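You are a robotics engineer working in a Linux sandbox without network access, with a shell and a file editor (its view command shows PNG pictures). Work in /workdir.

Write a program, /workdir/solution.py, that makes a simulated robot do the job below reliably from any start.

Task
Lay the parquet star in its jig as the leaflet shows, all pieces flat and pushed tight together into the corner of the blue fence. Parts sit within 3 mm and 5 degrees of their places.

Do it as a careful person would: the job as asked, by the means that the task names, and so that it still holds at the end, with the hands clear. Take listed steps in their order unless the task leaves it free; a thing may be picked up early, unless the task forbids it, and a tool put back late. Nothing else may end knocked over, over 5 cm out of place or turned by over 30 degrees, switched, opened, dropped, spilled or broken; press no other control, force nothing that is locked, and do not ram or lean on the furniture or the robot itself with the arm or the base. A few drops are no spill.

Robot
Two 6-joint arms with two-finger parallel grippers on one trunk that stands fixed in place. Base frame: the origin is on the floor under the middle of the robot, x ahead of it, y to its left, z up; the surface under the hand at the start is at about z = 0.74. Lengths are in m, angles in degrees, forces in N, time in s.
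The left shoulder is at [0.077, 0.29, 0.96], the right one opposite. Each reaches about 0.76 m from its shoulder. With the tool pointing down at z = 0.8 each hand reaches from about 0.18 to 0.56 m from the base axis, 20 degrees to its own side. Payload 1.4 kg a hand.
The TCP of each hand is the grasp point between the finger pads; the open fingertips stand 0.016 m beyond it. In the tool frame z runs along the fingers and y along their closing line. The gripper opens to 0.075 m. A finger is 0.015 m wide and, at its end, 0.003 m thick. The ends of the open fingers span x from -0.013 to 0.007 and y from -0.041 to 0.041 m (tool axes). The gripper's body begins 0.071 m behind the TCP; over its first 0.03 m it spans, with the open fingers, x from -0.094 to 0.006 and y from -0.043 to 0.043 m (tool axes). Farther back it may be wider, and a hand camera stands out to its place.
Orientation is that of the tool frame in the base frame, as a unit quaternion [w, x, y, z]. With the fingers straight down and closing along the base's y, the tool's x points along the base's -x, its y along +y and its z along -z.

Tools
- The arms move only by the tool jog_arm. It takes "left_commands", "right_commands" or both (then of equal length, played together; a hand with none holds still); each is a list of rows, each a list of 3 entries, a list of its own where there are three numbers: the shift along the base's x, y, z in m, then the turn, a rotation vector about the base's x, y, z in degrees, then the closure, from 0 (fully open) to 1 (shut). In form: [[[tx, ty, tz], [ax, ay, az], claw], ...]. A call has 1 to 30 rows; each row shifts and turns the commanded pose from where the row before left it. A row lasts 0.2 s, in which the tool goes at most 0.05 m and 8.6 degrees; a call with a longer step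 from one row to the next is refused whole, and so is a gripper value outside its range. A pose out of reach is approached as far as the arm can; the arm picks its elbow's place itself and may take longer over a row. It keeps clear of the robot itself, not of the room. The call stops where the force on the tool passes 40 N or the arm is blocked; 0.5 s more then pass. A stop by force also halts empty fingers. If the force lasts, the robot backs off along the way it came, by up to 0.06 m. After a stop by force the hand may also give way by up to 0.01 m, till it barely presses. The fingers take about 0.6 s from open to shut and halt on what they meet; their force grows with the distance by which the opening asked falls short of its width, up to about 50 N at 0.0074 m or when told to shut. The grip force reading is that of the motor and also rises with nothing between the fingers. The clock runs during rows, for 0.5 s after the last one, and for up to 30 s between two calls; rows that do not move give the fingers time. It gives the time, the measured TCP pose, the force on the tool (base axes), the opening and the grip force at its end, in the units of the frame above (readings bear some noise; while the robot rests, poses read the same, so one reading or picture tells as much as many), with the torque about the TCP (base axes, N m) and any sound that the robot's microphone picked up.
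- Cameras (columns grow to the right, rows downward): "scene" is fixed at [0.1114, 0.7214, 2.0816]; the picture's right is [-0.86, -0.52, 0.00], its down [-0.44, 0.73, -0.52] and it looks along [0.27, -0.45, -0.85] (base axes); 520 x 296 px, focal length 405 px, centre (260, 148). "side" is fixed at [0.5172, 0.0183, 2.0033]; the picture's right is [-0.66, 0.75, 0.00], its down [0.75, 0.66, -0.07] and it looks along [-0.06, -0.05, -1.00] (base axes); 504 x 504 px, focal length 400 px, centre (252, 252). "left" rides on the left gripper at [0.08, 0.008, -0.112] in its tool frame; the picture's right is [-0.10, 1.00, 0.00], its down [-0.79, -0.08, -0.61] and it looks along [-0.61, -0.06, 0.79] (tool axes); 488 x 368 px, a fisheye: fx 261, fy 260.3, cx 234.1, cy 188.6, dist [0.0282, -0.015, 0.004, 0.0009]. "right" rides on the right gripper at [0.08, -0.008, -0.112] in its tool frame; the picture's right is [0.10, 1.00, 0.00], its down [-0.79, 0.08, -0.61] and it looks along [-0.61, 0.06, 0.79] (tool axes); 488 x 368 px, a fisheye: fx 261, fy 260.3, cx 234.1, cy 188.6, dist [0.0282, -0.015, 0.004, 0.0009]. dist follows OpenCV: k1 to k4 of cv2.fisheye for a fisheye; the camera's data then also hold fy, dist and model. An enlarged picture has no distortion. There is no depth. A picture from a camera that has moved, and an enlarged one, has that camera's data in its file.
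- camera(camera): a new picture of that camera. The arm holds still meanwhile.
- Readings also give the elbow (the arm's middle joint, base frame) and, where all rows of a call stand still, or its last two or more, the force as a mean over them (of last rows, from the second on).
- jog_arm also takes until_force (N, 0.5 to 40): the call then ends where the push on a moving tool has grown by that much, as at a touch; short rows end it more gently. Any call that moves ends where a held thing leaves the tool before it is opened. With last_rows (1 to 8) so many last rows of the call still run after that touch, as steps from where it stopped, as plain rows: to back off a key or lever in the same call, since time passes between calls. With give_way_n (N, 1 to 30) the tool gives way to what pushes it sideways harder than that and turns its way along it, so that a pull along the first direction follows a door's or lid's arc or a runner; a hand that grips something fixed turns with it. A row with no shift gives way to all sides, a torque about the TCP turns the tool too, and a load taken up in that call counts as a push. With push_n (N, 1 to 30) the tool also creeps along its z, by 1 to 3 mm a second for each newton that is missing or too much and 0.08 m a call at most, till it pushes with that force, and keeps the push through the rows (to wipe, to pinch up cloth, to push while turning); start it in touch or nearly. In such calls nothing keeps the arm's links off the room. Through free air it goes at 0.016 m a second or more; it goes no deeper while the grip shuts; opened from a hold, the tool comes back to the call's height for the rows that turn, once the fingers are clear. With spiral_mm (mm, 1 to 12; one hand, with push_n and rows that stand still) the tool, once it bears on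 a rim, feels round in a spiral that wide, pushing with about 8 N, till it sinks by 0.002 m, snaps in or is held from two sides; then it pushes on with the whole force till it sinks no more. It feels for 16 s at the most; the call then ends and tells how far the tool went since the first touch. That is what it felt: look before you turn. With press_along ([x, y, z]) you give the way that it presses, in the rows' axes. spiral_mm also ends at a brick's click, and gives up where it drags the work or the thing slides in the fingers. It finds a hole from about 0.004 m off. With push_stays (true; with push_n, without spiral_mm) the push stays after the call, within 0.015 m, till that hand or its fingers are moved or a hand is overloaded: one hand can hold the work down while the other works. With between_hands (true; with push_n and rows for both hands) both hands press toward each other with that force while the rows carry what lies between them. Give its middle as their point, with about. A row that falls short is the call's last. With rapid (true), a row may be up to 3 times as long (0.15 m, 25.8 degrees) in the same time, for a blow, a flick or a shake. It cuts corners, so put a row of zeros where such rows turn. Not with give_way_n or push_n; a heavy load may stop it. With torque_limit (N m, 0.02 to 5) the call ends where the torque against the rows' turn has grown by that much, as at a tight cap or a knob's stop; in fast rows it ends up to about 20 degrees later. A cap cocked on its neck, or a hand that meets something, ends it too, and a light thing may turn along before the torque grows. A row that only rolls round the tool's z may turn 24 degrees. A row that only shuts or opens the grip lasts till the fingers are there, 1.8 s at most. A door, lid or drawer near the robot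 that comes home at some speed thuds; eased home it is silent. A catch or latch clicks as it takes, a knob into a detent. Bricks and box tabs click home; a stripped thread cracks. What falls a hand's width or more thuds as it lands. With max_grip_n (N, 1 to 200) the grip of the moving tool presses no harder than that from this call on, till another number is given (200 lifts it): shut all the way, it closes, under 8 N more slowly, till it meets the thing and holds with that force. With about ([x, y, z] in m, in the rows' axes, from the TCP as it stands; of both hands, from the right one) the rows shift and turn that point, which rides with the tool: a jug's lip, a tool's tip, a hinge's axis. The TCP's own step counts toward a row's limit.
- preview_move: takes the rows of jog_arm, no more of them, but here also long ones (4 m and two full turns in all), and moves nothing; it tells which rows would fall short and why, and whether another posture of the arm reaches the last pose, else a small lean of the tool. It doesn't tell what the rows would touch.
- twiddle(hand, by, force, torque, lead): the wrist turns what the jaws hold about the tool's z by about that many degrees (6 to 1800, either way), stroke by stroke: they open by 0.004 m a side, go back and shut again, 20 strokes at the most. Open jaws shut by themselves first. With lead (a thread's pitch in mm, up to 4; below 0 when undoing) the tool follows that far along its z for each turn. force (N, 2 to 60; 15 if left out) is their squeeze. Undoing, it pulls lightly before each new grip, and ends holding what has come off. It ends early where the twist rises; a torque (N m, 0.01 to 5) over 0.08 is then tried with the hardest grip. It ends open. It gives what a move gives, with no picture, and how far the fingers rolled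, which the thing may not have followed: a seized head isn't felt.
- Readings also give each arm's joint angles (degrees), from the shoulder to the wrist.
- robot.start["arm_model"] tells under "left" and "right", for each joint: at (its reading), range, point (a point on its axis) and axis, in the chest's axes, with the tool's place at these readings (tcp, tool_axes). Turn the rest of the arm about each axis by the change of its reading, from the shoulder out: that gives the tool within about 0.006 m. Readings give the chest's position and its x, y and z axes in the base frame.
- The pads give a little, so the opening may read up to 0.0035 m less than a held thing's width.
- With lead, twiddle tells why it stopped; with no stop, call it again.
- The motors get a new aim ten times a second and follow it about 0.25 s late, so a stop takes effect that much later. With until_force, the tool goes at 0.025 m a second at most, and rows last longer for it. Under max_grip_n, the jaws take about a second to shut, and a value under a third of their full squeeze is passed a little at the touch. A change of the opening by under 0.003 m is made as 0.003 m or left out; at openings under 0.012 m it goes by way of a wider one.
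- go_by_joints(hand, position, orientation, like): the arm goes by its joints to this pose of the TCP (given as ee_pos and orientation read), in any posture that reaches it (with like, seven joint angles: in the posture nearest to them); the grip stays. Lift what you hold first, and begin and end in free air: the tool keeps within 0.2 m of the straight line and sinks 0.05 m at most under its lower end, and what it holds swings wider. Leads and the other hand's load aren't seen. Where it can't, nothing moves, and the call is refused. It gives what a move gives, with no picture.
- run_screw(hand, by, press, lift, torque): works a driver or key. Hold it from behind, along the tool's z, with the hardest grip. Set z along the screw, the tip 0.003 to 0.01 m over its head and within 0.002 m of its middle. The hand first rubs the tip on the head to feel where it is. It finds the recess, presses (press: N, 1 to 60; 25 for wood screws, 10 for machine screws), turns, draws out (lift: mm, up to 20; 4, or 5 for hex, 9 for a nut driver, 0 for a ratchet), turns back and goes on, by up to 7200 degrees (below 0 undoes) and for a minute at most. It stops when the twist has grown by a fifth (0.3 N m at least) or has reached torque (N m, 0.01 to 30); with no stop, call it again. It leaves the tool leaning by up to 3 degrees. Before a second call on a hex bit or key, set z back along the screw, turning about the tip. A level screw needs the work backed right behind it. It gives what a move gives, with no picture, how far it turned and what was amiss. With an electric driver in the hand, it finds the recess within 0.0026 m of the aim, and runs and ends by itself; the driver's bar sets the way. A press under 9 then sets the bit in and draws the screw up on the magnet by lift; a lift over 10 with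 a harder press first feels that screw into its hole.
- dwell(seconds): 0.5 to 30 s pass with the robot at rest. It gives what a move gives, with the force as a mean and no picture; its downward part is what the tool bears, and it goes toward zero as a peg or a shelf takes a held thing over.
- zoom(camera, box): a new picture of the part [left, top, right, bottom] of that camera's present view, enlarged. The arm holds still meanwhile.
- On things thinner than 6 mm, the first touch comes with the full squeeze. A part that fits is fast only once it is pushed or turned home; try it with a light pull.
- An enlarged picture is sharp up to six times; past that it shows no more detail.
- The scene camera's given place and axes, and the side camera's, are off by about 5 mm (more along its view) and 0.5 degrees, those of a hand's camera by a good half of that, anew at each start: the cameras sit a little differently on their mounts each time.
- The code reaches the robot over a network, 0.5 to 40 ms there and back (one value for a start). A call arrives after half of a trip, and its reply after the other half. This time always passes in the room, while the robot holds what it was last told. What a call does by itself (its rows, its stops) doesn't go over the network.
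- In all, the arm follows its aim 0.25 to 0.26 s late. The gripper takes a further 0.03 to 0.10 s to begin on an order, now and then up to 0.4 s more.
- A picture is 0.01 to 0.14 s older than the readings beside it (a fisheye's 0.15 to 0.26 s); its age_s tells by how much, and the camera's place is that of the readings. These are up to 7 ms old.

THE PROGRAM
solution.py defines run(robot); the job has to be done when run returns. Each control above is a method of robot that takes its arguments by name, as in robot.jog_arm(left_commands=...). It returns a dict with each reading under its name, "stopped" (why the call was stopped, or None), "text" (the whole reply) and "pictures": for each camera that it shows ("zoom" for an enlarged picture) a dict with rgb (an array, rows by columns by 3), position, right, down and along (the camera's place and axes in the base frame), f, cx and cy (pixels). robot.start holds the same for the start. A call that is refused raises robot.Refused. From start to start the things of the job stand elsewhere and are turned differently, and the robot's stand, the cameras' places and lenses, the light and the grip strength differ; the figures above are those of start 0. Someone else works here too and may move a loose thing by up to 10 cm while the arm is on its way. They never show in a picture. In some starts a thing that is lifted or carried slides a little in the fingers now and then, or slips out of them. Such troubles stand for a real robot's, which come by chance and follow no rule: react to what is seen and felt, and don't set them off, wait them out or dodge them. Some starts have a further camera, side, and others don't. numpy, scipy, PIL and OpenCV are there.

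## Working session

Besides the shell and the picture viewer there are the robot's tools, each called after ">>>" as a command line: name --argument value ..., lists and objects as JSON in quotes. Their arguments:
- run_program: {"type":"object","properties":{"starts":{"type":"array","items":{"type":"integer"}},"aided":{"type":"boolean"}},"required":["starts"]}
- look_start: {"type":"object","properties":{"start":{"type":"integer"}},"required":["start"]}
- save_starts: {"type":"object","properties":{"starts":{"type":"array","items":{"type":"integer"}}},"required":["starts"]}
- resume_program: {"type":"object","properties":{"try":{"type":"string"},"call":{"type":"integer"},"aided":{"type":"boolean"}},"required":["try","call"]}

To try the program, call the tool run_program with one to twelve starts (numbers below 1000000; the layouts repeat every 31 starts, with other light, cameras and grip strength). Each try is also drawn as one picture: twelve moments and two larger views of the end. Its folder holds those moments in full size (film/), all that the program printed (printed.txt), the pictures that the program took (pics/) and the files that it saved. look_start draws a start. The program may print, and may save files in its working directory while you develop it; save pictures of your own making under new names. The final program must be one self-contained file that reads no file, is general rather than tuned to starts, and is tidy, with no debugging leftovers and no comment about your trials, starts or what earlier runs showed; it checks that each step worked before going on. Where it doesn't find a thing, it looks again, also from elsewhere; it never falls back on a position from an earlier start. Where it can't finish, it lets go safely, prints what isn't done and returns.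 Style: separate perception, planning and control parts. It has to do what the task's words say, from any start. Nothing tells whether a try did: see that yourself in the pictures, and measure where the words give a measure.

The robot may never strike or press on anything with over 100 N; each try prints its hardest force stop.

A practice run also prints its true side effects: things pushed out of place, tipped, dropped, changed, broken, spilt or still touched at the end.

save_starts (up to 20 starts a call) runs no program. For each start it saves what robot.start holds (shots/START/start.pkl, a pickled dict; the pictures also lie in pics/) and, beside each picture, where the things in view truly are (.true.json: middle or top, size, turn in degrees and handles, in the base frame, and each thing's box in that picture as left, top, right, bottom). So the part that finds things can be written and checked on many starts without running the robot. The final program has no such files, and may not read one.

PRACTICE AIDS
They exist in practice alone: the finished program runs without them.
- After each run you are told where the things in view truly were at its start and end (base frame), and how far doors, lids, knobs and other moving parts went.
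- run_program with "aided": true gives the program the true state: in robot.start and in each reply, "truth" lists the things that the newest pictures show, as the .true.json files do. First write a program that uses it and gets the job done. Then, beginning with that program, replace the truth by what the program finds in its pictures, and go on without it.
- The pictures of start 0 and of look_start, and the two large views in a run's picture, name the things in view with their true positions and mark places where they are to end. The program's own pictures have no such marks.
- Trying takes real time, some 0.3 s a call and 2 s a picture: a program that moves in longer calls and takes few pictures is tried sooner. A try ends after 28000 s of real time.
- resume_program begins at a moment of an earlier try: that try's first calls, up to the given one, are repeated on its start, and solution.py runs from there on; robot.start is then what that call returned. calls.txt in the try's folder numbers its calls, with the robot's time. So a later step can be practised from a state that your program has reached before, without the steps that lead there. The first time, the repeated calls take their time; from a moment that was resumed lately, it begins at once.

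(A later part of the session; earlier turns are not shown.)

```bash
cd /workdir; sed -n 1,330p src/f_plan.py
```

```text
from e_slide import *

# ======================================================================================
# Planning: free room, ways through the air and viewpoints
# ======================================================================================

CRUISE = BOARD + THICKNESS + 15 * MM
FINGER_HEIGHT = 4.5 * MM
LEAST_JOINT_ROOM = 1 * DEG


class Room:
    """What the hands have to keep clear of."""

    def __init__(self, world, but=None):
        self.world = world
        self.pieces = [piece for piece in world.pieces if piece.present and piece is not but]
        self.board = placed(BOARD_OUTLINE, world.jig.pose)
        self.fences = [placed(fence, world.jig.pose) for fence in FENCES]
        self.prisms = world.prisms(but)
        self.leaflet = world.leaflet.planes(world.jig)

    def walls(self, level):
        """The fixed things that stop a piece sliding at this level."""
        return self.fences if level == BOARD else [self.board, self.world.leaflet.outline(self.world.jig)]

    def piece_gap(self, shape, poses, level):
        others = [piece.outline for piece in self.pieces if piece.level + THICKNESS > level]
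        return least_gap(placed(shape.outline, poses), self.walls(level) + others)

    def finger_gap(self, postures, openings):
        gaps = np.full(postures.shape[:-1], np.inf)
        for level in {top for _, top in self.prisms}:
            prints, low = finger_prints(postures, openings, level + 2.5 * MM)
            apart = np.full(low.shape, np.inf)
            apart[low] = least_gap(prints[low], [outline for outline, top in self.prisms if top == level])
            gaps = np.minimum(gaps, apart.min(-1))
        return gaps

    def leaflet_gap(self, points):
        return (points @ self.leaflet[:, :3].T + self.leaflet[:, 3]).max(-1)

    def body_gap(self, postures, openings=MAX_OPENING):
        """The room between the gripper, but for its fingertips, and anything else."""
        tools = tool_frame(postures)
        points, fingers = apply(tools, BODY_POINTS), apply(tools[..., None, :, :], finger_corners(openings)[..., 0, :, :])
        gaps = np.minimum(points[..., 2] - TABLE, self.leaflet_gap(points))
        low = points[..., 2] < CRUISE
        points, apart = points[low], gaps[low]
        for outline, top in self.prisms:
            apart = np.minimum(apart, np.maximum(outside(points[:, :2], outline) - 6 * MM, points[:, 2] - top))
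        gaps[low] = apart
        return np.minimum(gaps.min(-1), self.leaflet_gap(fingers).min((-1, -2)))

    def joint_room(self, hand, postures):
        return arm_room(hand, self.world.joints_for(hand, tool_frame(postures))) - LEAST_JOINT_ROOM

    def working_room(self, hand, postures, level):
        """The joint room at postures on a level and straight above them, where the hand comes from."""
        return np.minimum(self.joint_room(hand, postures), self.joint_room(hand, shifted(postures, (0, 0, CRUISE - level))))

    def misgiving(self, postures):
        """A cost for postures like those at which a hand has failed before."""
        costs = np.zeros(postures.shape[:-1])
        for failed in self.world.mishaps:
            costs += 3 * np.exp(-(length(postures[..., :3] - failed[:3]) / (10 * MM)) ** 2
                                - (length(wrap(postures[..., 3:] - failed[3:])) / (15 * DEG)) ** 2)
        return costs


def shifted(postures, by):
    by = np.asarray(by, float)
    return postures + np.pad(by, [(0, 0)] * (by.ndim - 1) + [(0, 6 - by.shape[-1])])


def cruising(postures, load=None):
    """The postures, raised as far as is needed to pass over the pieces."""
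    points = np.vstack([HULL_POINTS, load.corners]) if load else HULL_POINTS
    lowest = apply(tool_frame(postures), points)[..., 2].min(-1)
    return shifted(postures, np.multiply.outer(np.maximum(CRUISE - lowest, 0), (0, 0, 1)))


def line(start, goal, stride):
    """Postures, one for each row, that lead straight to the goal with a gentle start and end."""
    change = np.r_[goal[:3] - start[:3], wrap(goal[3:] - start[3:])]
    time = np.linspace(0, 1, 3 + int(max(length(change[:3]) / stride, abs(change[3:]).max() / (3 * DEG))))[1:]
    return start + np.outer(time**2 * (3 - 2 * time), change)


def route(world, hand, start, goal, load=None):
    """Postures, one for each row, that swing a hand smoothly about its shoulder to the goal."""
    middle = shoulder(hand)[:2]
    ends = np.array([start, goal])
    azimuths = bearing(ends[:, :2] - middle)
    ends[:, :2], ends[:, 3] = np.c_[azimuths, length(ends[:, :2] - middle)], wrap(ends[:, 3] - azimuths)
    span = (abs(ends[1] - ends[0]) / DEG * (1.5, 2.5, 2.5, 0.6, 1, 0.6)).max()
    room, options = Room(world) if world.jig else None, []
    for tuck in (0, 0.02, 0.05, 0.1, 0.16):
        time = np.linspace(0, 1, 3 + int(max(1.4 * np.sqrt(span), span / 3.5) + 40 * tuck))[1:]
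        share = time**3 * (10 - 15 * time + 6 * time**2)
        path = ends[0] + np.outer(share, ends[1] - ends[0])
        radii = path[:, 1] - tuck * np.sin(np.pi * share)
        path[:, 3], path[:, :2] = path[:, 3] + path[:, 0], middle + radii[:, None] * direction(path[:, 0])
        path = cruising(path, load)
        if room is None:
            return path
        points = apply(tool_frame(path[:-1]), np.vstack([HULL_POINTS, load.corners]) if load else HULL_POINTS)
        fault = max(3 * MM - room.leaflet_gap(points).min(), 0) + 0.1 * max(-room.joint_room(hand, path[:-1]).min() - 3 * DEG, 0)
        if fault == 0:
            return path
        options.append((fault, path))
    return min(options, key=lambda option: option[0])[1]


def viewpoint(world, hand, corners, near, shunned=(), distance=0.19):
    """A posture, not far from `near` and unlike those shunned, that sees these points steeply from above."""
    room = Room(world)
    points = np.vstack([corners.mean(0), corners])
    azimuth = bearing(points[0, :2] - shoulder(hand)[:2])
    headings = np.r_[azimuth + np.arange(-60, 61, 20) * DEG, near[3]]
    heading, tilt, beyond, height = np.array(list(itertools.product(
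        headings, np.arange(-10, 41, 10) * DEG, np.arange(-0.16, 0.09, 0.02), (0.05, 0.08, 0.12, 0.17)))).T
    postures = posture(points[0] + raised(beyond[:, None] * direction(heading), height), heading, tilt)
    cameras = tool_frame(postures) @ world.mounts[hand]
    sight, local = points[0] - cameras[:, :3, 3], apply(inverse(cameras), points)
    slant = np.arccos(-sight[:, 2] / length(sight))
    aside, above = np.moveaxis(np.arcsin(local[..., :2] / length(local)[..., None]) * (1, -1) / DEG, -1, 0)
    cut_off = np.maximum(np.maximum(abs(above - 22) - 14, abs(aside) - 44), 0)
    cost = ((slant / (25 * DEG)) ** 2 + ((length(sight) - distance) / 0.08) ** 2 + ((above[:, 0] - 20) / 7) ** 2
            + np.minimum(cut_off / 5, 1.5).sum(1)
            + length(postures[:, :3] - near[:3]) / 0.15 + abs(wrap(heading - near[3])) / (60 * DEG))
    for other in shunned:
        cost += 4 * np.exp(-(length(postures[:, :3] - other[:3]) / 0.06) ** 2 - (wrap(heading - other[3]) / (30 * DEG)) ** 2)
    cost += 1e3 * np.maximum(8 * DEG - room.joint_room(hand, postures), 0)
    best = np.argsort(cost)[:200]
    return postures[best[np.argmin(cost[best] + 1e4 * np.maximum(15 * MM - room.body_gap(postures[best]), 0))]]


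# ======================================================================================
# Planning: gripping a piece and putting it down
# ======================================================================================

TILTS = np.array([-15, 0, 12, 24, 35, 45]) * DEG
TILT_COSTS = np.array([0.35, 0.05, 0, 0.1, 0.4, 1.4])
GRIP_WIDTH = {MAPLE: SLANT, WALNUT: SLANT, SQUARE: SIDE, TRIANGLE: SLANT, STRIP: BORDER}
RELEASE = 2.5 * MM
PUT_DOWN_OFFSETS = np.array([0, 3, 6, 9, 12, 15, 19, 24, 30, 38, 48, 60, 75, 95, 120]) * MM
SECOND_CARRY = 4.0


def grip_table(headings, shifts=(0,), middle=(0, 0)):
    """Rows of (x, y, heading, cost) in a piece's frame; a shift moves the grip along its heading."""
    return np.array([(*(middle + shift * MM * direction(heading * DEG)), heading * DEG, (shift / 22) ** 2)
                     for heading in headings for shift in shifts])


GRIPS = {MAPLE: grip_table((22.5, -22.5, 157.5, -157.5)), WALNUT: grip_table((22.5, -22.5, 157.5, -157.5)),
         SQUARE: grip_table((0, 90, 180, -90), (0, -14)), TRIANGLE: grip_table((0, 180), middle=(0, SLANT / 6)),
         STRIP: grip_table((0, 180), (0, -18, 18, -36))}


@dataclass
class Carry:
    """Grip a piece at one posture and put it down at a pose in the jig's frame."""
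    hand: str
    piece: Thing
    posture: np.ndarray
    opening: float
    goal: np.ndarray
    final: bool
    cost: float


def grip_postures(shape, poses, level):
    """The postures that grip a piece lying at these poses, as (pose, grip, tilt, posture)."""
    headings = (poses[:, None, 2] + GRIPS[shape][:, 2])[..., None]
    lead = (9 * MM * TILTS - 3 * MM)[:, None] * direction(headings)
    heights = level + FINGER_HEIGHT + 6 * MM * abs(np.sin(TILTS))
    return posture(raised(placed(GRIPS[shape][:, :2], poses)[:, :, None] + lead, heights), headings, TILTS)


def grip_costs(room, shape, poses, level, margin, clearance=0.5 * MM):
    """The cost of having the fingers, this far off, round a piece, as (pose, hand, grip, tilt)."""
    postures = grip_postures(shape, poses, level)
    spare = np.stack([room.working_room(hand, postures, level) for hand in HANDS], 1)
    usable = (spare > 0).any(1)
    gaps = np.full(usable.shape, -1.0)
    gaps[usable] = room.finger_gap(postures[usable], GRIP_WIDTH[shape] + 2 * margin)
    usable &= gaps > clearance
    usable[usable] = room.body_gap(postures[usable], GRIP_WIDTH[shape] + 2 * margin) > 3 * MM
    costs = 2 * np.exp(-np.maximum(gaps - clearance, 0) / (2 * MM)) + room.misgiving(postures)
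    costs = costs[:, None] + np.exp(-np.maximum(spare, 0) / (6 * DEG))
    return np.where(usable[:, None] & (spare > 0), costs, np.inf)


def alike(shape, poses):
    """The poses, with those in which the piece looks the same, as (turn, pose, xy and yaw)."""
    return poses + np.multiply.outer(np.arange(0, 6, shape.period), (0, 0, 1))[:, None]


def put_down_choices(room, shape, target):
    """For each (hand, grip, tilt) the best pose from which the piece can slide to target, and its cost."""
    jig = room.world.jig.pose
    offsets = -np.array([(u, v, 0) for u, v in itertools.product(PUT_DOWN_OFFSETS, repeat=2)])
    way = compose(jig, target + np.linspace(1, 0, 10)[:, None, None] * offsets)
    gaps = room.piece_gap(shape, way, BOARD)
    usable = (gaps[0] > 2 * MM) & (gaps.min(0) > min(gaps[-1, 0], 0) - MM) & (outside(way[0, :, :2], room.board) < -16 * MM)
    if not usable.any():
        return None, np.full((len(HANDS), len(GRIPS[shape]), len(TILTS)), np.inf)
    costs = length(offsets) / (14 * MM) + 3 * np.exp(-np.maximum(gaps[0], 0) / (2.5 * MM))
    costs = costs[usable, None, None, None] + grip_costs(room, shape, way[0, usable], BOARD, RELEASE)
    return (target + offsets[usable])[costs.argmin(0)], costs.min(0)


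def resting_places(room, shape, rng, count=160):
    """Poses, among the pieces' first places or on the board, at which one has room all round."""
    area = room.world.work_area
    poses = rng.uniform((*area.min(0), -np.pi), (*area.max(0), np.pi), (8000, 3))
    poses = poses[(length(poses[:, :2] - (0.2, 0)) < 0.42) & (outside(poses[:, :2], area) < -shape.radius / 3)]
    on_board = outside(placed(shape.outline, poses), room.board).max(1) < 0.4 * shape.radius - 15 * MM
    for level, among in ((BOARD, poses[on_board]), (TABLE, poses[~on_board])):
        yield level, among[room.piece_gap(shape, among, level) > 15 * MM][:count]


def plan_carry(world, piece, target, rng, hands=tuple(HANDS), clearance=2.5 * MM):
    """The cheapest way to bring a piece near its target, if need be by way of a resting place.

    With no target, the piece is only taken off the board.
    """
    room, shape = Room(world, but=piece), piece.shape
    poses = alike(shape, piece.pose)[:, 0]
    handling = GRIPS[shape][:, 3, None] + TILT_COSTS
    picks = grip_costs(room, shape, poses, piece.level, 3 * MM, clearance) + handling
    picks[:, [hand not in hands for hand in HANDS]] = np.inf
    if np.isinf(picks).all():
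        return None
    options = []
    if target is not None:
        goals, puts = put_down_choices(room, shape, target)
        if goals is None:
            return None
        costs = picks + puts
        choice = np.unravel_index(costs.argmin(), costs.shape)
        options.append((costs[choice], choice, goals[choice[1:]], True))
    if target is None or options[0][0] > (puts + handling).min() + SECOND_CARRY:
        for level, places in resting_places(room, shape, rng):
            if not len(places) or (target is None and level == BOARD):
                continue
            places = alike(shape, places)
            there = grip_costs(room, shape, places.reshape(-1, 3), level, 6 * MM).reshape(places.shape[:2] + picks.shape[1:])
            onward = 0 if target is None else (there + handling + puts).min((0, 2, 3, 4))
            onward = onward + SECOND_CARRY + length(places[0, :, :2] - (0.35, 0)) / 0.3
            costs = picks[None] + (there[0] + onward[:, None, None, None])[:, None]
            place, *choice = np.unravel_index(costs.argmin(), costs.shape)
            options.append((costs.min(), choice, relative(world.jig.pose, places[0, place]), False))
    cost, (turned, hand, grip, tilt), goal, final = min(options, key=lambda option: option[0], default=(np.inf, [0] * 4, 0, 0))
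    if np.isinf(cost):
        return None
    at = grip_postures(shape, poses, piece.level)[turned, grip, tilt]
    margin = 3 * MM + np.clip(room.finger_gap(at[None], GRIP_WIDTH[shape] + 6 * MM)[0] / 2 - MM, 0, 6 * MM)
    goal = goal - (0, 0, turned * shape.period)
    return Carry(list(HANDS)[hand], piece, at, min(GRIP_WIDTH[shape] + 2 * margin, MAX_OPENING), goal, final, cost)


def holding(load, pose, level):
    """The posture at which a load lies at this pose."""
    return upright_posture(lying(pose, level) @ inverse(load.grasp)) * (1, 1, 1, 1, 1, 0)


# ======================================================================================
# Planning: pushes, chosen by trying many in the simulation
# ======================================================================================

PIECE, HAND, WAY, SIDEWAYS, HEADING, TILT, ROLL, OPENING, RUN_UP = range(9)
LEAST_GAIN = 0.4
DRAG_SLACK, TIPPING_LEAD = 7 * MM, 12 * MM
DRAG_TILTS = np.array([48, 56, 62]) * DEG
PUSH_JIGGLE = np.array([0, 0, 7 * DEG, 3 * MM, 4 * DEG, 2 * DEG, 0, 0, 0.5 * MM])


@dataclass
class Push:
    """Lower the fingertips at a posture and move them level; `outcome` holds the poses expected.

    In a drag they press on the piece's top."""
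    hand: str
    piece: Thing
    posture: np.ndarray
    opening: float
    stroke: np.ndarray
    outcome: dict
    gain: float
    drag: bool = False


class PushSearch:
    """Looks for the push after which cost(poses of the pieces) is least."""

    def __init__(self, world, pieces, cost, longest, rng):
        self.room, self.pieces, self.cost, self.rng = Room(world), pieces, cost, rng
        self.level, self.steps = pieces[0].level, int(longest / SLIDE_STEP)
        self.poses = np.array([piece.pose for piece in pieces])
        self.outlines = np.array([piece.outline for piece in pieces])

    def draw(self, shares, ways, scatter, hands, count=3000):
        """Random pushes on the pieces, each about along its way."""
        rng, rows = self.rng, np.arange(count)
        pushes = np.zeros((count, 9))
        pushes[:, PIECE] = piece = rng.choice(len(shares), count, p=shares / shares.sum())
        pushes[:, HAND] = hand = rng.choice([list(HANDS).index(name) for name in hands], count)
        pushes[:, WAY] = way = ways[piece] + rng.normal(0, scatter, count)
        outlines = self.outlines[piece] - self.poses[piece, None, :2]
        sideways = cross(direction(way)[:, None], outlines)
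        share = np.where(rng.random(count) < 0.5, rng.normal(0, 0.2, count), rng.uniform(-1, 1, count))
        pushes[:, SIDEWAYS] = abs(share) * np.where(share > 0, sideways.max(1), sideways.min(1))
        faces, sides = -normals(outlines), length(np.roll(outlines, -1, 1) - outlines)
        face = ((faces * direction(way)[:, None]).sum(-1) * (sides > MM) + rng.uniform(0, 0.4, (count, 4))).argmax(1)
        offset = self.poses[piece, :2] - np.array([shoulder(name)[:2] for name in HANDS])[hand]
        style = rng.choice(4, count, p=(0.4, 0.15, 0.3, 0.15))
        square_on = bearing(faces[rows, face]) + np.pi * rng.integers(0, 2, count) + np.pi / 2 * (style == 1)
        pushes[:, HEADING] = np.where(style < 2, square_on, bearing(offset) + rng.normal(0, 20 * DEG, count))
        pushes[:, TILT] = np.clip((length(offset) - 0.45) * 3.6 + rng.normal(0.1, 0.22, count), -10 * DEG, 50 * DEG)
        widest = np.clip(sides[rows, face] - 18 * MM, 14 * MM, MAX_OPENING)
        pushes[:, OPENING] = (style == 0) * (rng.random(count) < 0.8) * widest * rng.choice((0.75, 1), count)
        stretched = (length(offset) > 0.63) & (style != 0) & (rng.random(count) < (length(offset) - 0.6) / 0.1)
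        pushes[stretched, HEADING] = (bearing(offset) + rng.normal(0, 6 * DEG, count))[stretched]
        pushes[stretched, TILT] = rng.uniform(45, 66, stretched.sum()) * DEG
        pushes[stretched, ROLL] = rng.uniform(-90, 90, stretched.sum()) * DEG
        pushes[:, RUN_UP] = rng.uniform(3 * MM, 7 * MM, count)
        return pushes
```

```bash
cd /workdir; sed -n 330,670p src/f_plan.py
```

```text
        return pushes

    def prepare(self, pushes, most):
        """The pushes that a hand can make, with their first postures, longest strokes and effort."""
        ways, piece = direction(pushes[:, WAY]), pushes[:, PIECE].astype(int)
        starts = posture(np.zeros(3), *pushes[:, [HEADING, TILT, ROLL]].T)
        tips = apply(tool_frame(starts)[:, None], finger_corners(pushes[:, OPENING])[:, :, 0])
        starts[:, 2] = self.level + FINGER_HEIGHT + MM - tips[..., 2].min((1, 2))
        prints, _ = finger_prints(starts, pushes[:, OPENING], self.level + THICKNESS)
        starts[:, :2] = self.poses[piece, :2] + pushes[:, [SIDEWAYS]] * ways[:, ::-1] * (-1, 1) - 0.17 * ways
        for _ in range(7):
            apart = gap(prints + starts[:, None, None, :2], self.outlines[piece, None]).min(1)
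            starts[:, :2] += (apart - pushes[:, RUN_UP])[:, None] * ways
        keep = np.flatnonzero(apart < pushes[:, RUN_UP] + MM)
        keep = keep[self.spare(pushes[keep], starts[keep]) > 0]
        gaps = self.room.finger_gap(starts[keep], pushes[keep, OPENING])
        keep, gaps = keep[gaps > MM][:most], gaps[gaps > MM][:most]
        pushes, starts = pushes[keep], starts[keep]
        marks = np.linspace(0, self.steps, 8)
        path = shifted(starts[:, None], SLIDE_STEP * marks[:, None] * ways[keep, None])
        free = np.cumprod((self.spare(pushes, path) > 0) & (self.room.body_gap(path, pushes[:, [OPENING]]) > 3 * MM), 1).sum(1)
        effort = np.exp(-gaps / (1.5 * MM)) + 0.1 * abs(pushes[:, ROLL]) + 0.1 * np.maximum(pushes[:, TILT] - 0.6, 0)
        effort += self.room.misgiving(starts) + 0.3 * np.exp(-self.spare(pushes, starts) / (4 * DEG))
        return pushes[free > 1], starts[free > 1], marks[free - 1][free > 1], effort[free > 1]

    def spare(self, pushes, postures):
        """The joint room that each push's hand has at its postures."""
        spare = np.zeros(postures.shape[:-1])
        for index, hand in enumerate(HANDS):
            own = pushes[:, HAND] == index
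            spare[own] = self.room.working_room(hand, postures[own], self.level)
        return spare

    def rate(self, pushes, starts, longest, effort, repeats=1):
        """The cost after each push and each step of it, over repeats with errors, and the poses."""
        errors = self.rng.normal(0, 1, (repeats, 3)) * (np.arange(repeats) > 0)[:, None]
        prints, _ = finger_prints(starts, pushes[:, OPENING], self.level + THICKNESS)
        erring = prints + 1.3 * MM * errors[:, None, None, None, :2]
        poses = slide([piece.shape for piece in self.pieces], self.poses, self.room.walls(self.level),
                      erring.reshape(-1, 2, 4, 2), np.tile(direction(pushes[:, WAY]), (repeats, 1)), self.steps + 1,
                      np.repeat(np.exp(0.35 * errors[:, 2]), len(pushes)))
        costs = self.cost(poses).reshape(repeats, len(pushes), -1).mean(0)
        steps = np.arange(self.steps + 1)
        costs = sum(share * costs[:, np.maximum(steps + lag, 0)] for lag, share in zip(range(-3, 2), (0.1, 0.2, 0.3, 0.3, 0.1)))
        costs += effort[:, None] + 0.025 * steps + self.tipping(pushes, prints, poses)
        return np.where(steps <= longest[:, None], costs, np.inf), poses

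    def tipping(self, pushes, prints, poses):
        """A cost for the steps in which an overhanging finger bears near a sharp corner, which may tip the piece."""
        piece = pushes[:, PIECE].astype(int)
        stout = np.array([np.inf if piece.shape is SQUARE else piece.shape.radius - 17 * MM for piece in self.pieces])
        middles = poses[np.arange(len(pushes)), :, piece, :2]
        moving = length(np.diff(middles, axis=1)) > 0.1 * MM
        middles = middles - SLIDE_STEP * np.arange(middles.shape[1])[:, None] * direction(pushes[:, [WAY]])
        levers = ((middles[:, 1:, None, None] - prints[:, None]) * normals(prints)[:, None]).sum(-1).max(-1).min(-1)
        overhang = pushes[:, [TILT]] * (np.cos(pushes[:, [WAY]] - pushes[:, [HEADING]]) < 0.2)
        return np.interp(overhang, (28 * DEG, 42 * DEG), (0, 1.5)) * np.cumsum(moving & (levers > stout[piece, None]), 1)

    def best(self, pushes):
        """The best of these pushes and of their neighbours, or None if none is worth making."""
        for most, kept in ((200, 10), (110, 8)):
            batch = self.prepare(pushes, most)
            if not len(batch[0]):
                return None
            leaders = np.argsort(self.rate(*batch)[0].min(1))[:kept]
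            batch = [part[leaders] for part in batch]
            jiggled = np.tile(batch[0], (30, 1))
            pushes = np.vstack([batch[0], jiggled + self.rng.normal(0, 1, jiggled.shape) * PUSH_JIGGLE])
        costs, poses = self.rate(*batch, repeats=9)
        index, step = np.unravel_index(costs.argmin(), costs.shape)
        push, start = batch[0][index], batch[1][index]
        gain = float(self.cost(self.poses[None, None])[0, 0] - costs.min())
        if gain < LEAST_GAIN:
            return None
        return Push(list(HANDS)[int(push[HAND])], self.pieces[int(push[PIECE])], start, push[OPENING],
                    step * SLIDE_STEP * direction(push[WAY]), dict(zip(self.pieces, poses[index, max(step - 1, 0)])), gain)

    def best_drag(self, hands):
        """The best way to draw the first piece along a free path with a finger laid on its top."""
        piece, steps, ways = self.pieces[0], np.arange(self.steps + 1), direction(np.arange(0, 360, 10) * DEG)
        poses = np.tile(self.poses, (len(ways), len(steps), 1, 1))
        poses[:, :, 0, :2] += SLIDE_STEP * steps[:, None] * ways[:, None]
        gaps = Room(self.room.world, but=piece).piece_gap(piece.shape, poses[:, :, 0], self.level)
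        costs = np.where(np.cumprod(gaps > min(gaps[0, 0], 3 * MM) - 0.3 * MM, 1), self.cost(poses) + 0.025 * steps, np.inf)
        gains = costs[0, 0] - costs
        hand = min(hands, key=lambda hand: length(piece.pose[:2] - shoulder(hand)[:2]))
        plans = []
        for side, tilt, opening in itertools.product((1, -1), DRAG_TILTS, (0, 35 * MM)):
            heading = bearing(piece.pose[:2] - shoulder(hand)[:2]) - side * 16 * DEG
            postures, touches, wedges = finger_on_top(piece, heading, tilt, side * np.pi / 2, opening)
            usable = (self.room.joint_room(hand, postures) > 0) & (self.room.body_gap(postures, opening) > 6 * MM)
            if not usable.any():
                continue
            postures, touches, wedges = postures[usable], touches[usable], wedges[usable]
            steady = np.tanh(-outside(touches + TIPPING_LEAD * ways[:, None, None], piece.outline) / (5 * MM))
            holds = np.clip(0.3 + np.moveaxis(wedges @ ways.T, -1, 0), 0, 1)
            odds = (steady * holds).mean(-1) - 0.07 * self.room.misgiving(postures) - 2 * length(touches[:, 0] - piece.pose[:2])
            for way, touch in enumerate(odds.argmax(1)):
                slip = outside(touches[touch, 0] + (SLIDE_STEP * steps[:, None] + TIPPING_LEAD / 2) * ways[way], piece.outline)
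                step = gains[way, :max((slip < 0).sum(), 7)].argmax()
                plans.append(Push(hand, piece, postures[touch], opening, (step * SLIDE_STEP + DRAG_SLACK) * ways[way],
                                  {piece: poses[way, step, 0]}, gains[way, step] * odds[way, touch] * (1 - tilt / 4), drag=True))
        for plan in sorted(plans, key=lambda plan: -plan.gain):
            end = shifted(plan.posture, plan.stroke)[None]
            if plan.gain > LEAST_GAIN and self.room.body_gap(end, plan.opening) > 6 * MM and self.room.joint_room(hand, end) > 0:
                return plan
        return None


def finger_on_top(piece, heading, tilt, roll, opening):
    """Postures that lay a slanting finger on a piece; for each, and for some errors of it, where the
    finger touches and which way it wedges the piece. It wedges where its tip reaches over an edge."""
    bare = posture(np.zeros(3), heading, tilt, roll)
    edges = min(apply(tool_frame(bare), finger_corners(opening)[:, :2, 2:]), key=lambda finger: finger[..., 2].min())
    tip = edges[0].mean(0)
    underside = np.linspace(edges[0], edges[1], 14)[:9]
    underside = np.concatenate([underside.mean(1, keepdims=True), underside], 1).reshape(-1, 3) - tip
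    errors = np.vstack([(0, 0), 3 * MM * direction(np.arange(6) * np.pi / 3)])
    tips = piece.pose[:2] + np.array(list(itertools.product(np.arange(-36, 37, 2) * MM, repeat=2)))
    points = tips[:, None, None] + errors[:, None] + underside[:, :2]
    over = outside(points, piece.outline) < 0
    usable, first = over.any(-1).all(-1), over.argmax(-1)
    touches = np.take_along_axis(points, first[..., None, None], 2)[usable, :, 0]
    across = normals(piece.outline)
    crossed = (touches @ across.T - (across * piece.outline).sum(1)).argmax(-1)
    return (shifted(bare, raised(tips[usable], piece.level + THICKNESS) - tip), touches,
            -across[crossed] * (first[usable, :, None] > 2))


def misfit(shape, poses, target):
    """About how far a piece's corners are from where they belong."""
    return np.hypot(length(poses[..., :2] - target[:2]), 0.7 * shape.radius * wrap(poses[..., 2] - target[2], shape.period))


def plan_seating(world, targets, rng, hands=tuple(HANDS)):
    """The push that brings pieces nearest to their targets, given as (pose, tolerance) in the room."""
    pieces = list(targets) + [piece for piece in world.pieces if piece.present and piece.level == BOARD and piece not in targets]

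    def cost(poses):
        return sum(np.hypot(misfit(piece.shape, poses[:, :, i], target), tolerance) / MM
                   for i, (piece, (target, tolerance)) in enumerate(targets.items()))

    errors = np.array([misfit(piece.shape, piece.pose, target) for piece, (target, _) in targets.items()])
    ways = np.array([bearing(target[:2] - piece.pose[:2] + MM) for piece, (target, _) in targets.items()])
    search = PushSearch(world, pieces, cost, min(errors.max() * 1.2 + 22 * MM, 80 * MM), rng)
    return search.best(search.draw(errors**2, ways, 30 * DEG, hands))


def grip_reach():
    """How far from its shoulder a hand grips, for headings from 0 to 180 degrees off the arm's."""
    radii = np.arange(0.3, 0.75, 0.004)
    tips = raised(shoulder("left")[:2] + np.outer(radii, (1, 0)), TABLE + 8 * MM)[:, None, None]
    low = posture(tips, np.arange(0, 181, 5)[:, None] * DEG, TILTS)
    spare = joint_room(backward("left", tool_frame(np.stack([low, shifted(low, (0, 0, CRUISE - TABLE))])))).min(0)
    return (radii[:, None] * (spare > LEAST_JOINT_ROOM).any(-1)).max(0)


GRIP_REACH = grip_reach()
NEAREST_GRIP = 0.26


def grip_lack(shape, poses, others, margin):
    """About how far a piece has to move before a hand can grip it among these outlines."""
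    points, headings = placed(GRIPS[shape][:, :2], poses), poses[..., None, 2] + GRIPS[shape][:, 2]
    arms = points - np.array([shoulder(hand)[:2] for hand in HANDS]).reshape((2,) + (1,) * (points.ndim - 1) + (2,))
    reach = np.interp(abs(wrap(headings - bearing(arms))), np.arange(0, 181, 5) * DEG, GRIP_REACH)
    out_of_reach = np.maximum(np.maximum((length(arms) - reach).min(0), NEAREST_GRIP - points[..., 0]) + margin, 0)
    pads = np.array(list(itertools.product((-14 * MM, 0, 14 * MM), np.array([-1, 1]) * (GRIP_WIDTH[shape] / 2 + 5 * MM))))
    pads = (points[..., None, :] + rotated(pads, headings[..., None])).reshape(poses.shape[:-1] + (-1, 2))
    across = normals(others)
    apart = (across @ pads.swapaxes(-1, -2)[..., None, :, :] - (across * others).sum(-1)[..., None]).max(-2).min(-2)
    cramped = np.maximum(5 * MM + margin / 2 - apart.reshape(headings.shape + (-1,)).min(-1), 0)
    return (out_of_reach + 1.5 * cramped + 8 * MM * GRIPS[shape][:, 3]).min(-1)


def plan_fetch(world, piece, margin, rng, hands=tuple(HANDS)):
    """The push or drag that brings a piece nearest to where it can be gripped."""
    pieces = [piece] + [other for other in world.pieces if other is not piece and other.present
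                        and other.level == piece.level and gap(other.outline, piece.outline) < 0.11]
    walls = Room(world).walls(piece.level)
    shoulders = np.array([shoulder(hand)[:2] for hand in HANDS])

    def remoteness(poses):
        beyond = np.maximum(length(poses[..., None, :2] - shoulders).min(-1) - 0.7 + 4 * margin, 0)
        return 1.5 * beyond + 3 * np.maximum(outside(poses[..., :2], world.work_area) + 10 * MM, 0)

    def cost(poses):
        some = poses[:, ::3]
        others = [placed(other.shape.outline, some[:, :, i]) for i, other in enumerate(pieces) if i]
        others = np.stack(others + [np.broadcast_to(wall, some.shape[:2] + wall.shape) for wall in walls], 2)
        shoved = length(some[:, :, 1:, :2] - search.poses[1:, :2]).sum(-1) * (0.1 if piece.level == TABLE else 1)
        total = grip_lack(piece.shape, some[:, :, 0], others, margin) + remoteness(some).sum(-1) + shoved
        return np.repeat(total, 3, 1)[:, :poses.shape[1]] / (3 * MM)

    search = PushSearch(world, pieces, cost, 84 * MM, rng)
    shares = np.array([4.0] + [gap(other.outline, piece.outline) < 15 * MM for other in pieces[1:]])
    drag = search.best_drag(hands)
    if drag and length(piece.pose[:2] - shoulders).min() > 0.675:
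        return drag
    push = search.best(search.draw(shares, np.full(len(pieces), np.pi), 80 * DEG, hands, 5000))
    return max(filter(None, (push, drag)), key=lambda plan: plan.gain, default=None)


# ======================================================================================
# Planning: getting a piece to lie flat again
# ======================================================================================

RAKE_STROKES = np.arange(5, 240, 5) * MM
RISE = np.array([0, 0, CRUISE - TABLE])


@dataclass
class Rake:
    """Lower the shut fingertips beside a stray piece, or onto it to drag it, and move them level."""
    hand: str
    posture: np.ndarray
    stroke: np.ndarray
    drag: bool
    cost: float


@dataclass
class Rescue:
    """Grip a stray piece as it is and let it go at a posture where it has room."""
    hand: str
    posture: np.ndarray
    opening: float
    goal: np.ndarray
    cost: float


def reach_of(polygon, way):
    """How far a polygon reaches from its origin along a way."""
    across = normals(polygon)
    return ((across * polygon).sum(1) / np.maximum(across @ way, 1e-9)).min() * way


def rake_ways(world, piece, stray):
    """The ways to topple a standing piece or to sweep one off what it rests on, each with its
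    cost, the stroke that it takes, and the height of the piece's edge where it is to be pushed."""
    shape, at = piece.shape, stray.frame
    rim = apply(at, raised(along(closed(inset(shape.outline, -4 * MM)), 6 * MM)[0], THICKNESS / 2))
    normal = direction(bearing(at[:2, 2]))
    for way in (normal, -normal) if stray.standing else direction(np.arange(0, 360, 15) * DEG):
        if stray.standing:
            strokes, landing = np.array([35 * MM]), rim[None, :, :2] + (rim[:, 2:] - rim[:, 2].min() + 6 * MM) * way
            edge = apply(at, raised(reach_of(shape.outline, at[2, :2])[None], THICKNESS / 2))[0, 2]
        else:
            strokes, landing = RAKE_STROKES, rim[:, :2] + RAKE_STROKES[:, None, None] * way
            edge = apply(at, raised(reach_of(shape.outline, -way @ at[:2, :2])[None], THICKNESS))[0, 2]
        heights = world.ground(landing, piece)
        uneven = (heights > np.minimum(heights.min(1, keepdims=True), BOARD)).mean(1)
        costs = strokes / 0.04 + 4 * (uneven > 0) + 8 * uneven
        costs += np.maximum(outside(landing.mean(1), world.work_area) + 10 * MM, 0) / (5 * MM)
        costs += 10 * (outside(landing, world.leaflet.outline(world.jig)).min(1) < 0)
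        yield way, costs.min(), strokes[costs.argmin()], edge


def rakes(room, piece, stray, hand):
    """Pushes, high above everything else, after which a stray piece should lie flat.

    A standing strip is too low to be pushed over, so it is dragged over by its top.
    """
    drag, depths = stray.standing and piece.shape is STRIP, np.array([8, 11] if stray.standing else [1, 4, 7, 10, 13]) * MM
    points, middle = apply(stray.frame, piece.shape.edge_points), stray.middle[:2]
    for way, cost, stroke, edge in rake_ways(room.world, piece, stray):
        headings = np.r_[bearing(middle - shoulder(hand)[:2]) + np.arange(-60, 61, 20) * DEG, bearing(way), bearing(-way)]
        heading, tilt, depth = np.array(list(itertools.product(headings, np.array([0, 18, 36, 50]) * DEG, depths))).T
        foremost = 6 * MM * np.sin(tilt) * (-1 if drag else np.sign(direction(heading) @ way))
        starts = posture(raised(np.tile(middle, (len(depth), 1)), edge - depth - foremost), heading, tilt)
        lead = ((finger_prints(starts, 0 * depth, points[:, 2].max())[0] - middle) @ way).max((1, 2))
        rear = ((middle - points[abs(cross(way, points[:, :2] - middle)) < 14 * MM, :2]) @ way).max()
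        on_top = 2 * MM * way + 5 * MM * (tilt[:, None] > 0) * direction(heading)
        starts = shifted(starts, on_top if drag else -np.outer(lead + rear + 6 * MM, way))
        path = shifted(starts[:, None], np.outer(np.linspace(0, stroke + 10 * MM, 3 + int(stroke / (15 * MM))), way))
        usable = np.flatnonzero((room.working_room(hand, path, TABLE) > 0).all(1))
        if len(usable):
            path, shut = path[usable], np.zeros(path[usable].shape[:2])
            free = (room.finger_gap(shifted(path, (0, 0, -2 * MM)), shut) > MM) & (room.body_gap(path, shut) > 3 * MM)
            hold = lead / (16 * MM) + (depth - 8 * MM) / (4 * MM) if stray.standing else (13 * MM - depth) / (5 * MM)
            costs = cost + room.misgiving(starts) + tilt / 2 + hold
            for index in usable[free.all(1)]:
                yield Rake(hand, starts[index], (stroke + 10 * MM) * way, drag, costs[index])


def pinches(shape):
    """Where a piece can be held, by two sides or by its top and bottom: (point, way across, cost)."""
    for x, y, heading, cost in GRIPS[shape]:
        yield np.array([x, y, THICKNESS / 2]), raised(direction(heading + np.pi / 2), 0), cost
    for point, side in itertools.product([np.zeros(2), *(0.7 * shape.core[length(shape.core) < 35 * MM])], (1, -1)):
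        yield raised(point, THICKNESS / 2), np.array([0, 0, side]), length(point) / (30 * MM)


def stray_grips(shape, at):
    """Rows of posture, opening and cost that grip a piece at a frame with the fingers closing level."""
    points = apply(at, shape.edge_points)
    for (point, across, cost), depth in itertools.product(pinches(shape), (1 * MM, 5 * MM)):
        across, tip = at[:3, :3] @ across, apply(at, point[None])[0] - (0, 0, depth)
        heading = bearing(across) - np.pi / 2
        span = cross(direction(heading), (points - tip)[abs((points - tip)[:, :2] @ direction(heading)) < 22 * MM])
        tip[:2] += (span.min() + span.max()) / 2 * direction(heading + np.pi / 2)
        for (tilt, effort), margin in itertools.product(zip(TILTS, TILT_COSTS), (4 * MM, 8 * MM)):
            opening = np.ptp(span) + 2 * margin
            if abs(across[2]) < 0.62 and opening < MAX_OPENING and tip[2] > TABLE + FINGER_HEIGHT:
                yield (*shifted(posture(tip, heading, tilt), (9 * MM * tilt - 3 * MM) * direction(heading)), opening,
                       cost + effort + 4 * across[2] ** 2 + (13 * MM - depth - margin) / (8 * MM))


def rescues(room, piece, stray, hand, rng):
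    """Grips that take a stray piece to a free place, where it falls flat or can be toppled."""
    grips = np.array(list(stray_grips(piece.shape, stray.frame))).reshape(-1, 8)
    grips = grips[room.working_room(hand, grips[:, :6], TABLE) > 0]
    if not len(grips):
        return
    gaps = room.finger_gap(grips[:, :6], grips[:, 6])
    costs = 3 * stray.standing + grips[:, 7] + np.exp(-np.maximum(gaps, 0) / (2 * MM)) + room.misgiving(grips[:, :6])
    usable = np.flatnonzero((gaps > MM) & (room.body_gap(grips[:, :6], grips[:, 6]) > 3 * MM))
    here, lowest = np.r_[stray.middle[:2], flat_pose(stray.frame)[2]], apply(stray.frame, piece.shape.corners)[:, 2].min()
    for (level, places), index in itertools.product(resting_places(room, piece.shape, rng), sorted(usable, key=costs.take)[:8]):
        start, opening = grips[index, :6], grips[index, 6]
        held = relative(here, start[[0, 1, 3]])
        goals = posture(raised(placed(held[None, :2], places)[:, 0], start[2] - lowest + level + MM), places[:, 2] + held[2], start[4])
        fits = np.flatnonzero(room.working_room(hand, goals, TABLE) > 0)
        if len(fits):
            places, goals, openings = places[fits], goals[fits], np.full(len(fits), opening)
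            extra = (np.exp(1 - room.piece_gap(piece.shape, places, level) / (15 * MM)) + 0.3 * (level == BOARD)
                     + length(places[:, :2] - here[:2]) / 0.6 + length(places[:, :2] - (0.35, 0)) / 0.6)
            extra[(room.finger_gap(goals, openings) < 3 * MM) | (room.body_gap(goals, openings) < 3 * MM)] = np.inf
            if np.isfinite(extra.min()):
                yield Rescue(hand, start, opening, goals[extra.argmin()], costs[index] + extra.min() - 0.8)


def plan_remedy(world, piece, stray, rng, hands=tuple(HANDS)):
    """The cheapest rake or rescue for a piece that does not lie flat."""
    room = Room(world, but=piece)
    plans = [plan for hand in hands for plan in (*rakes(room, piece, stray, hand), *rescues(room, piece, stray, hand, rng))]
    return min(plans, key=lambda plan: plan.cost, default=None)
```

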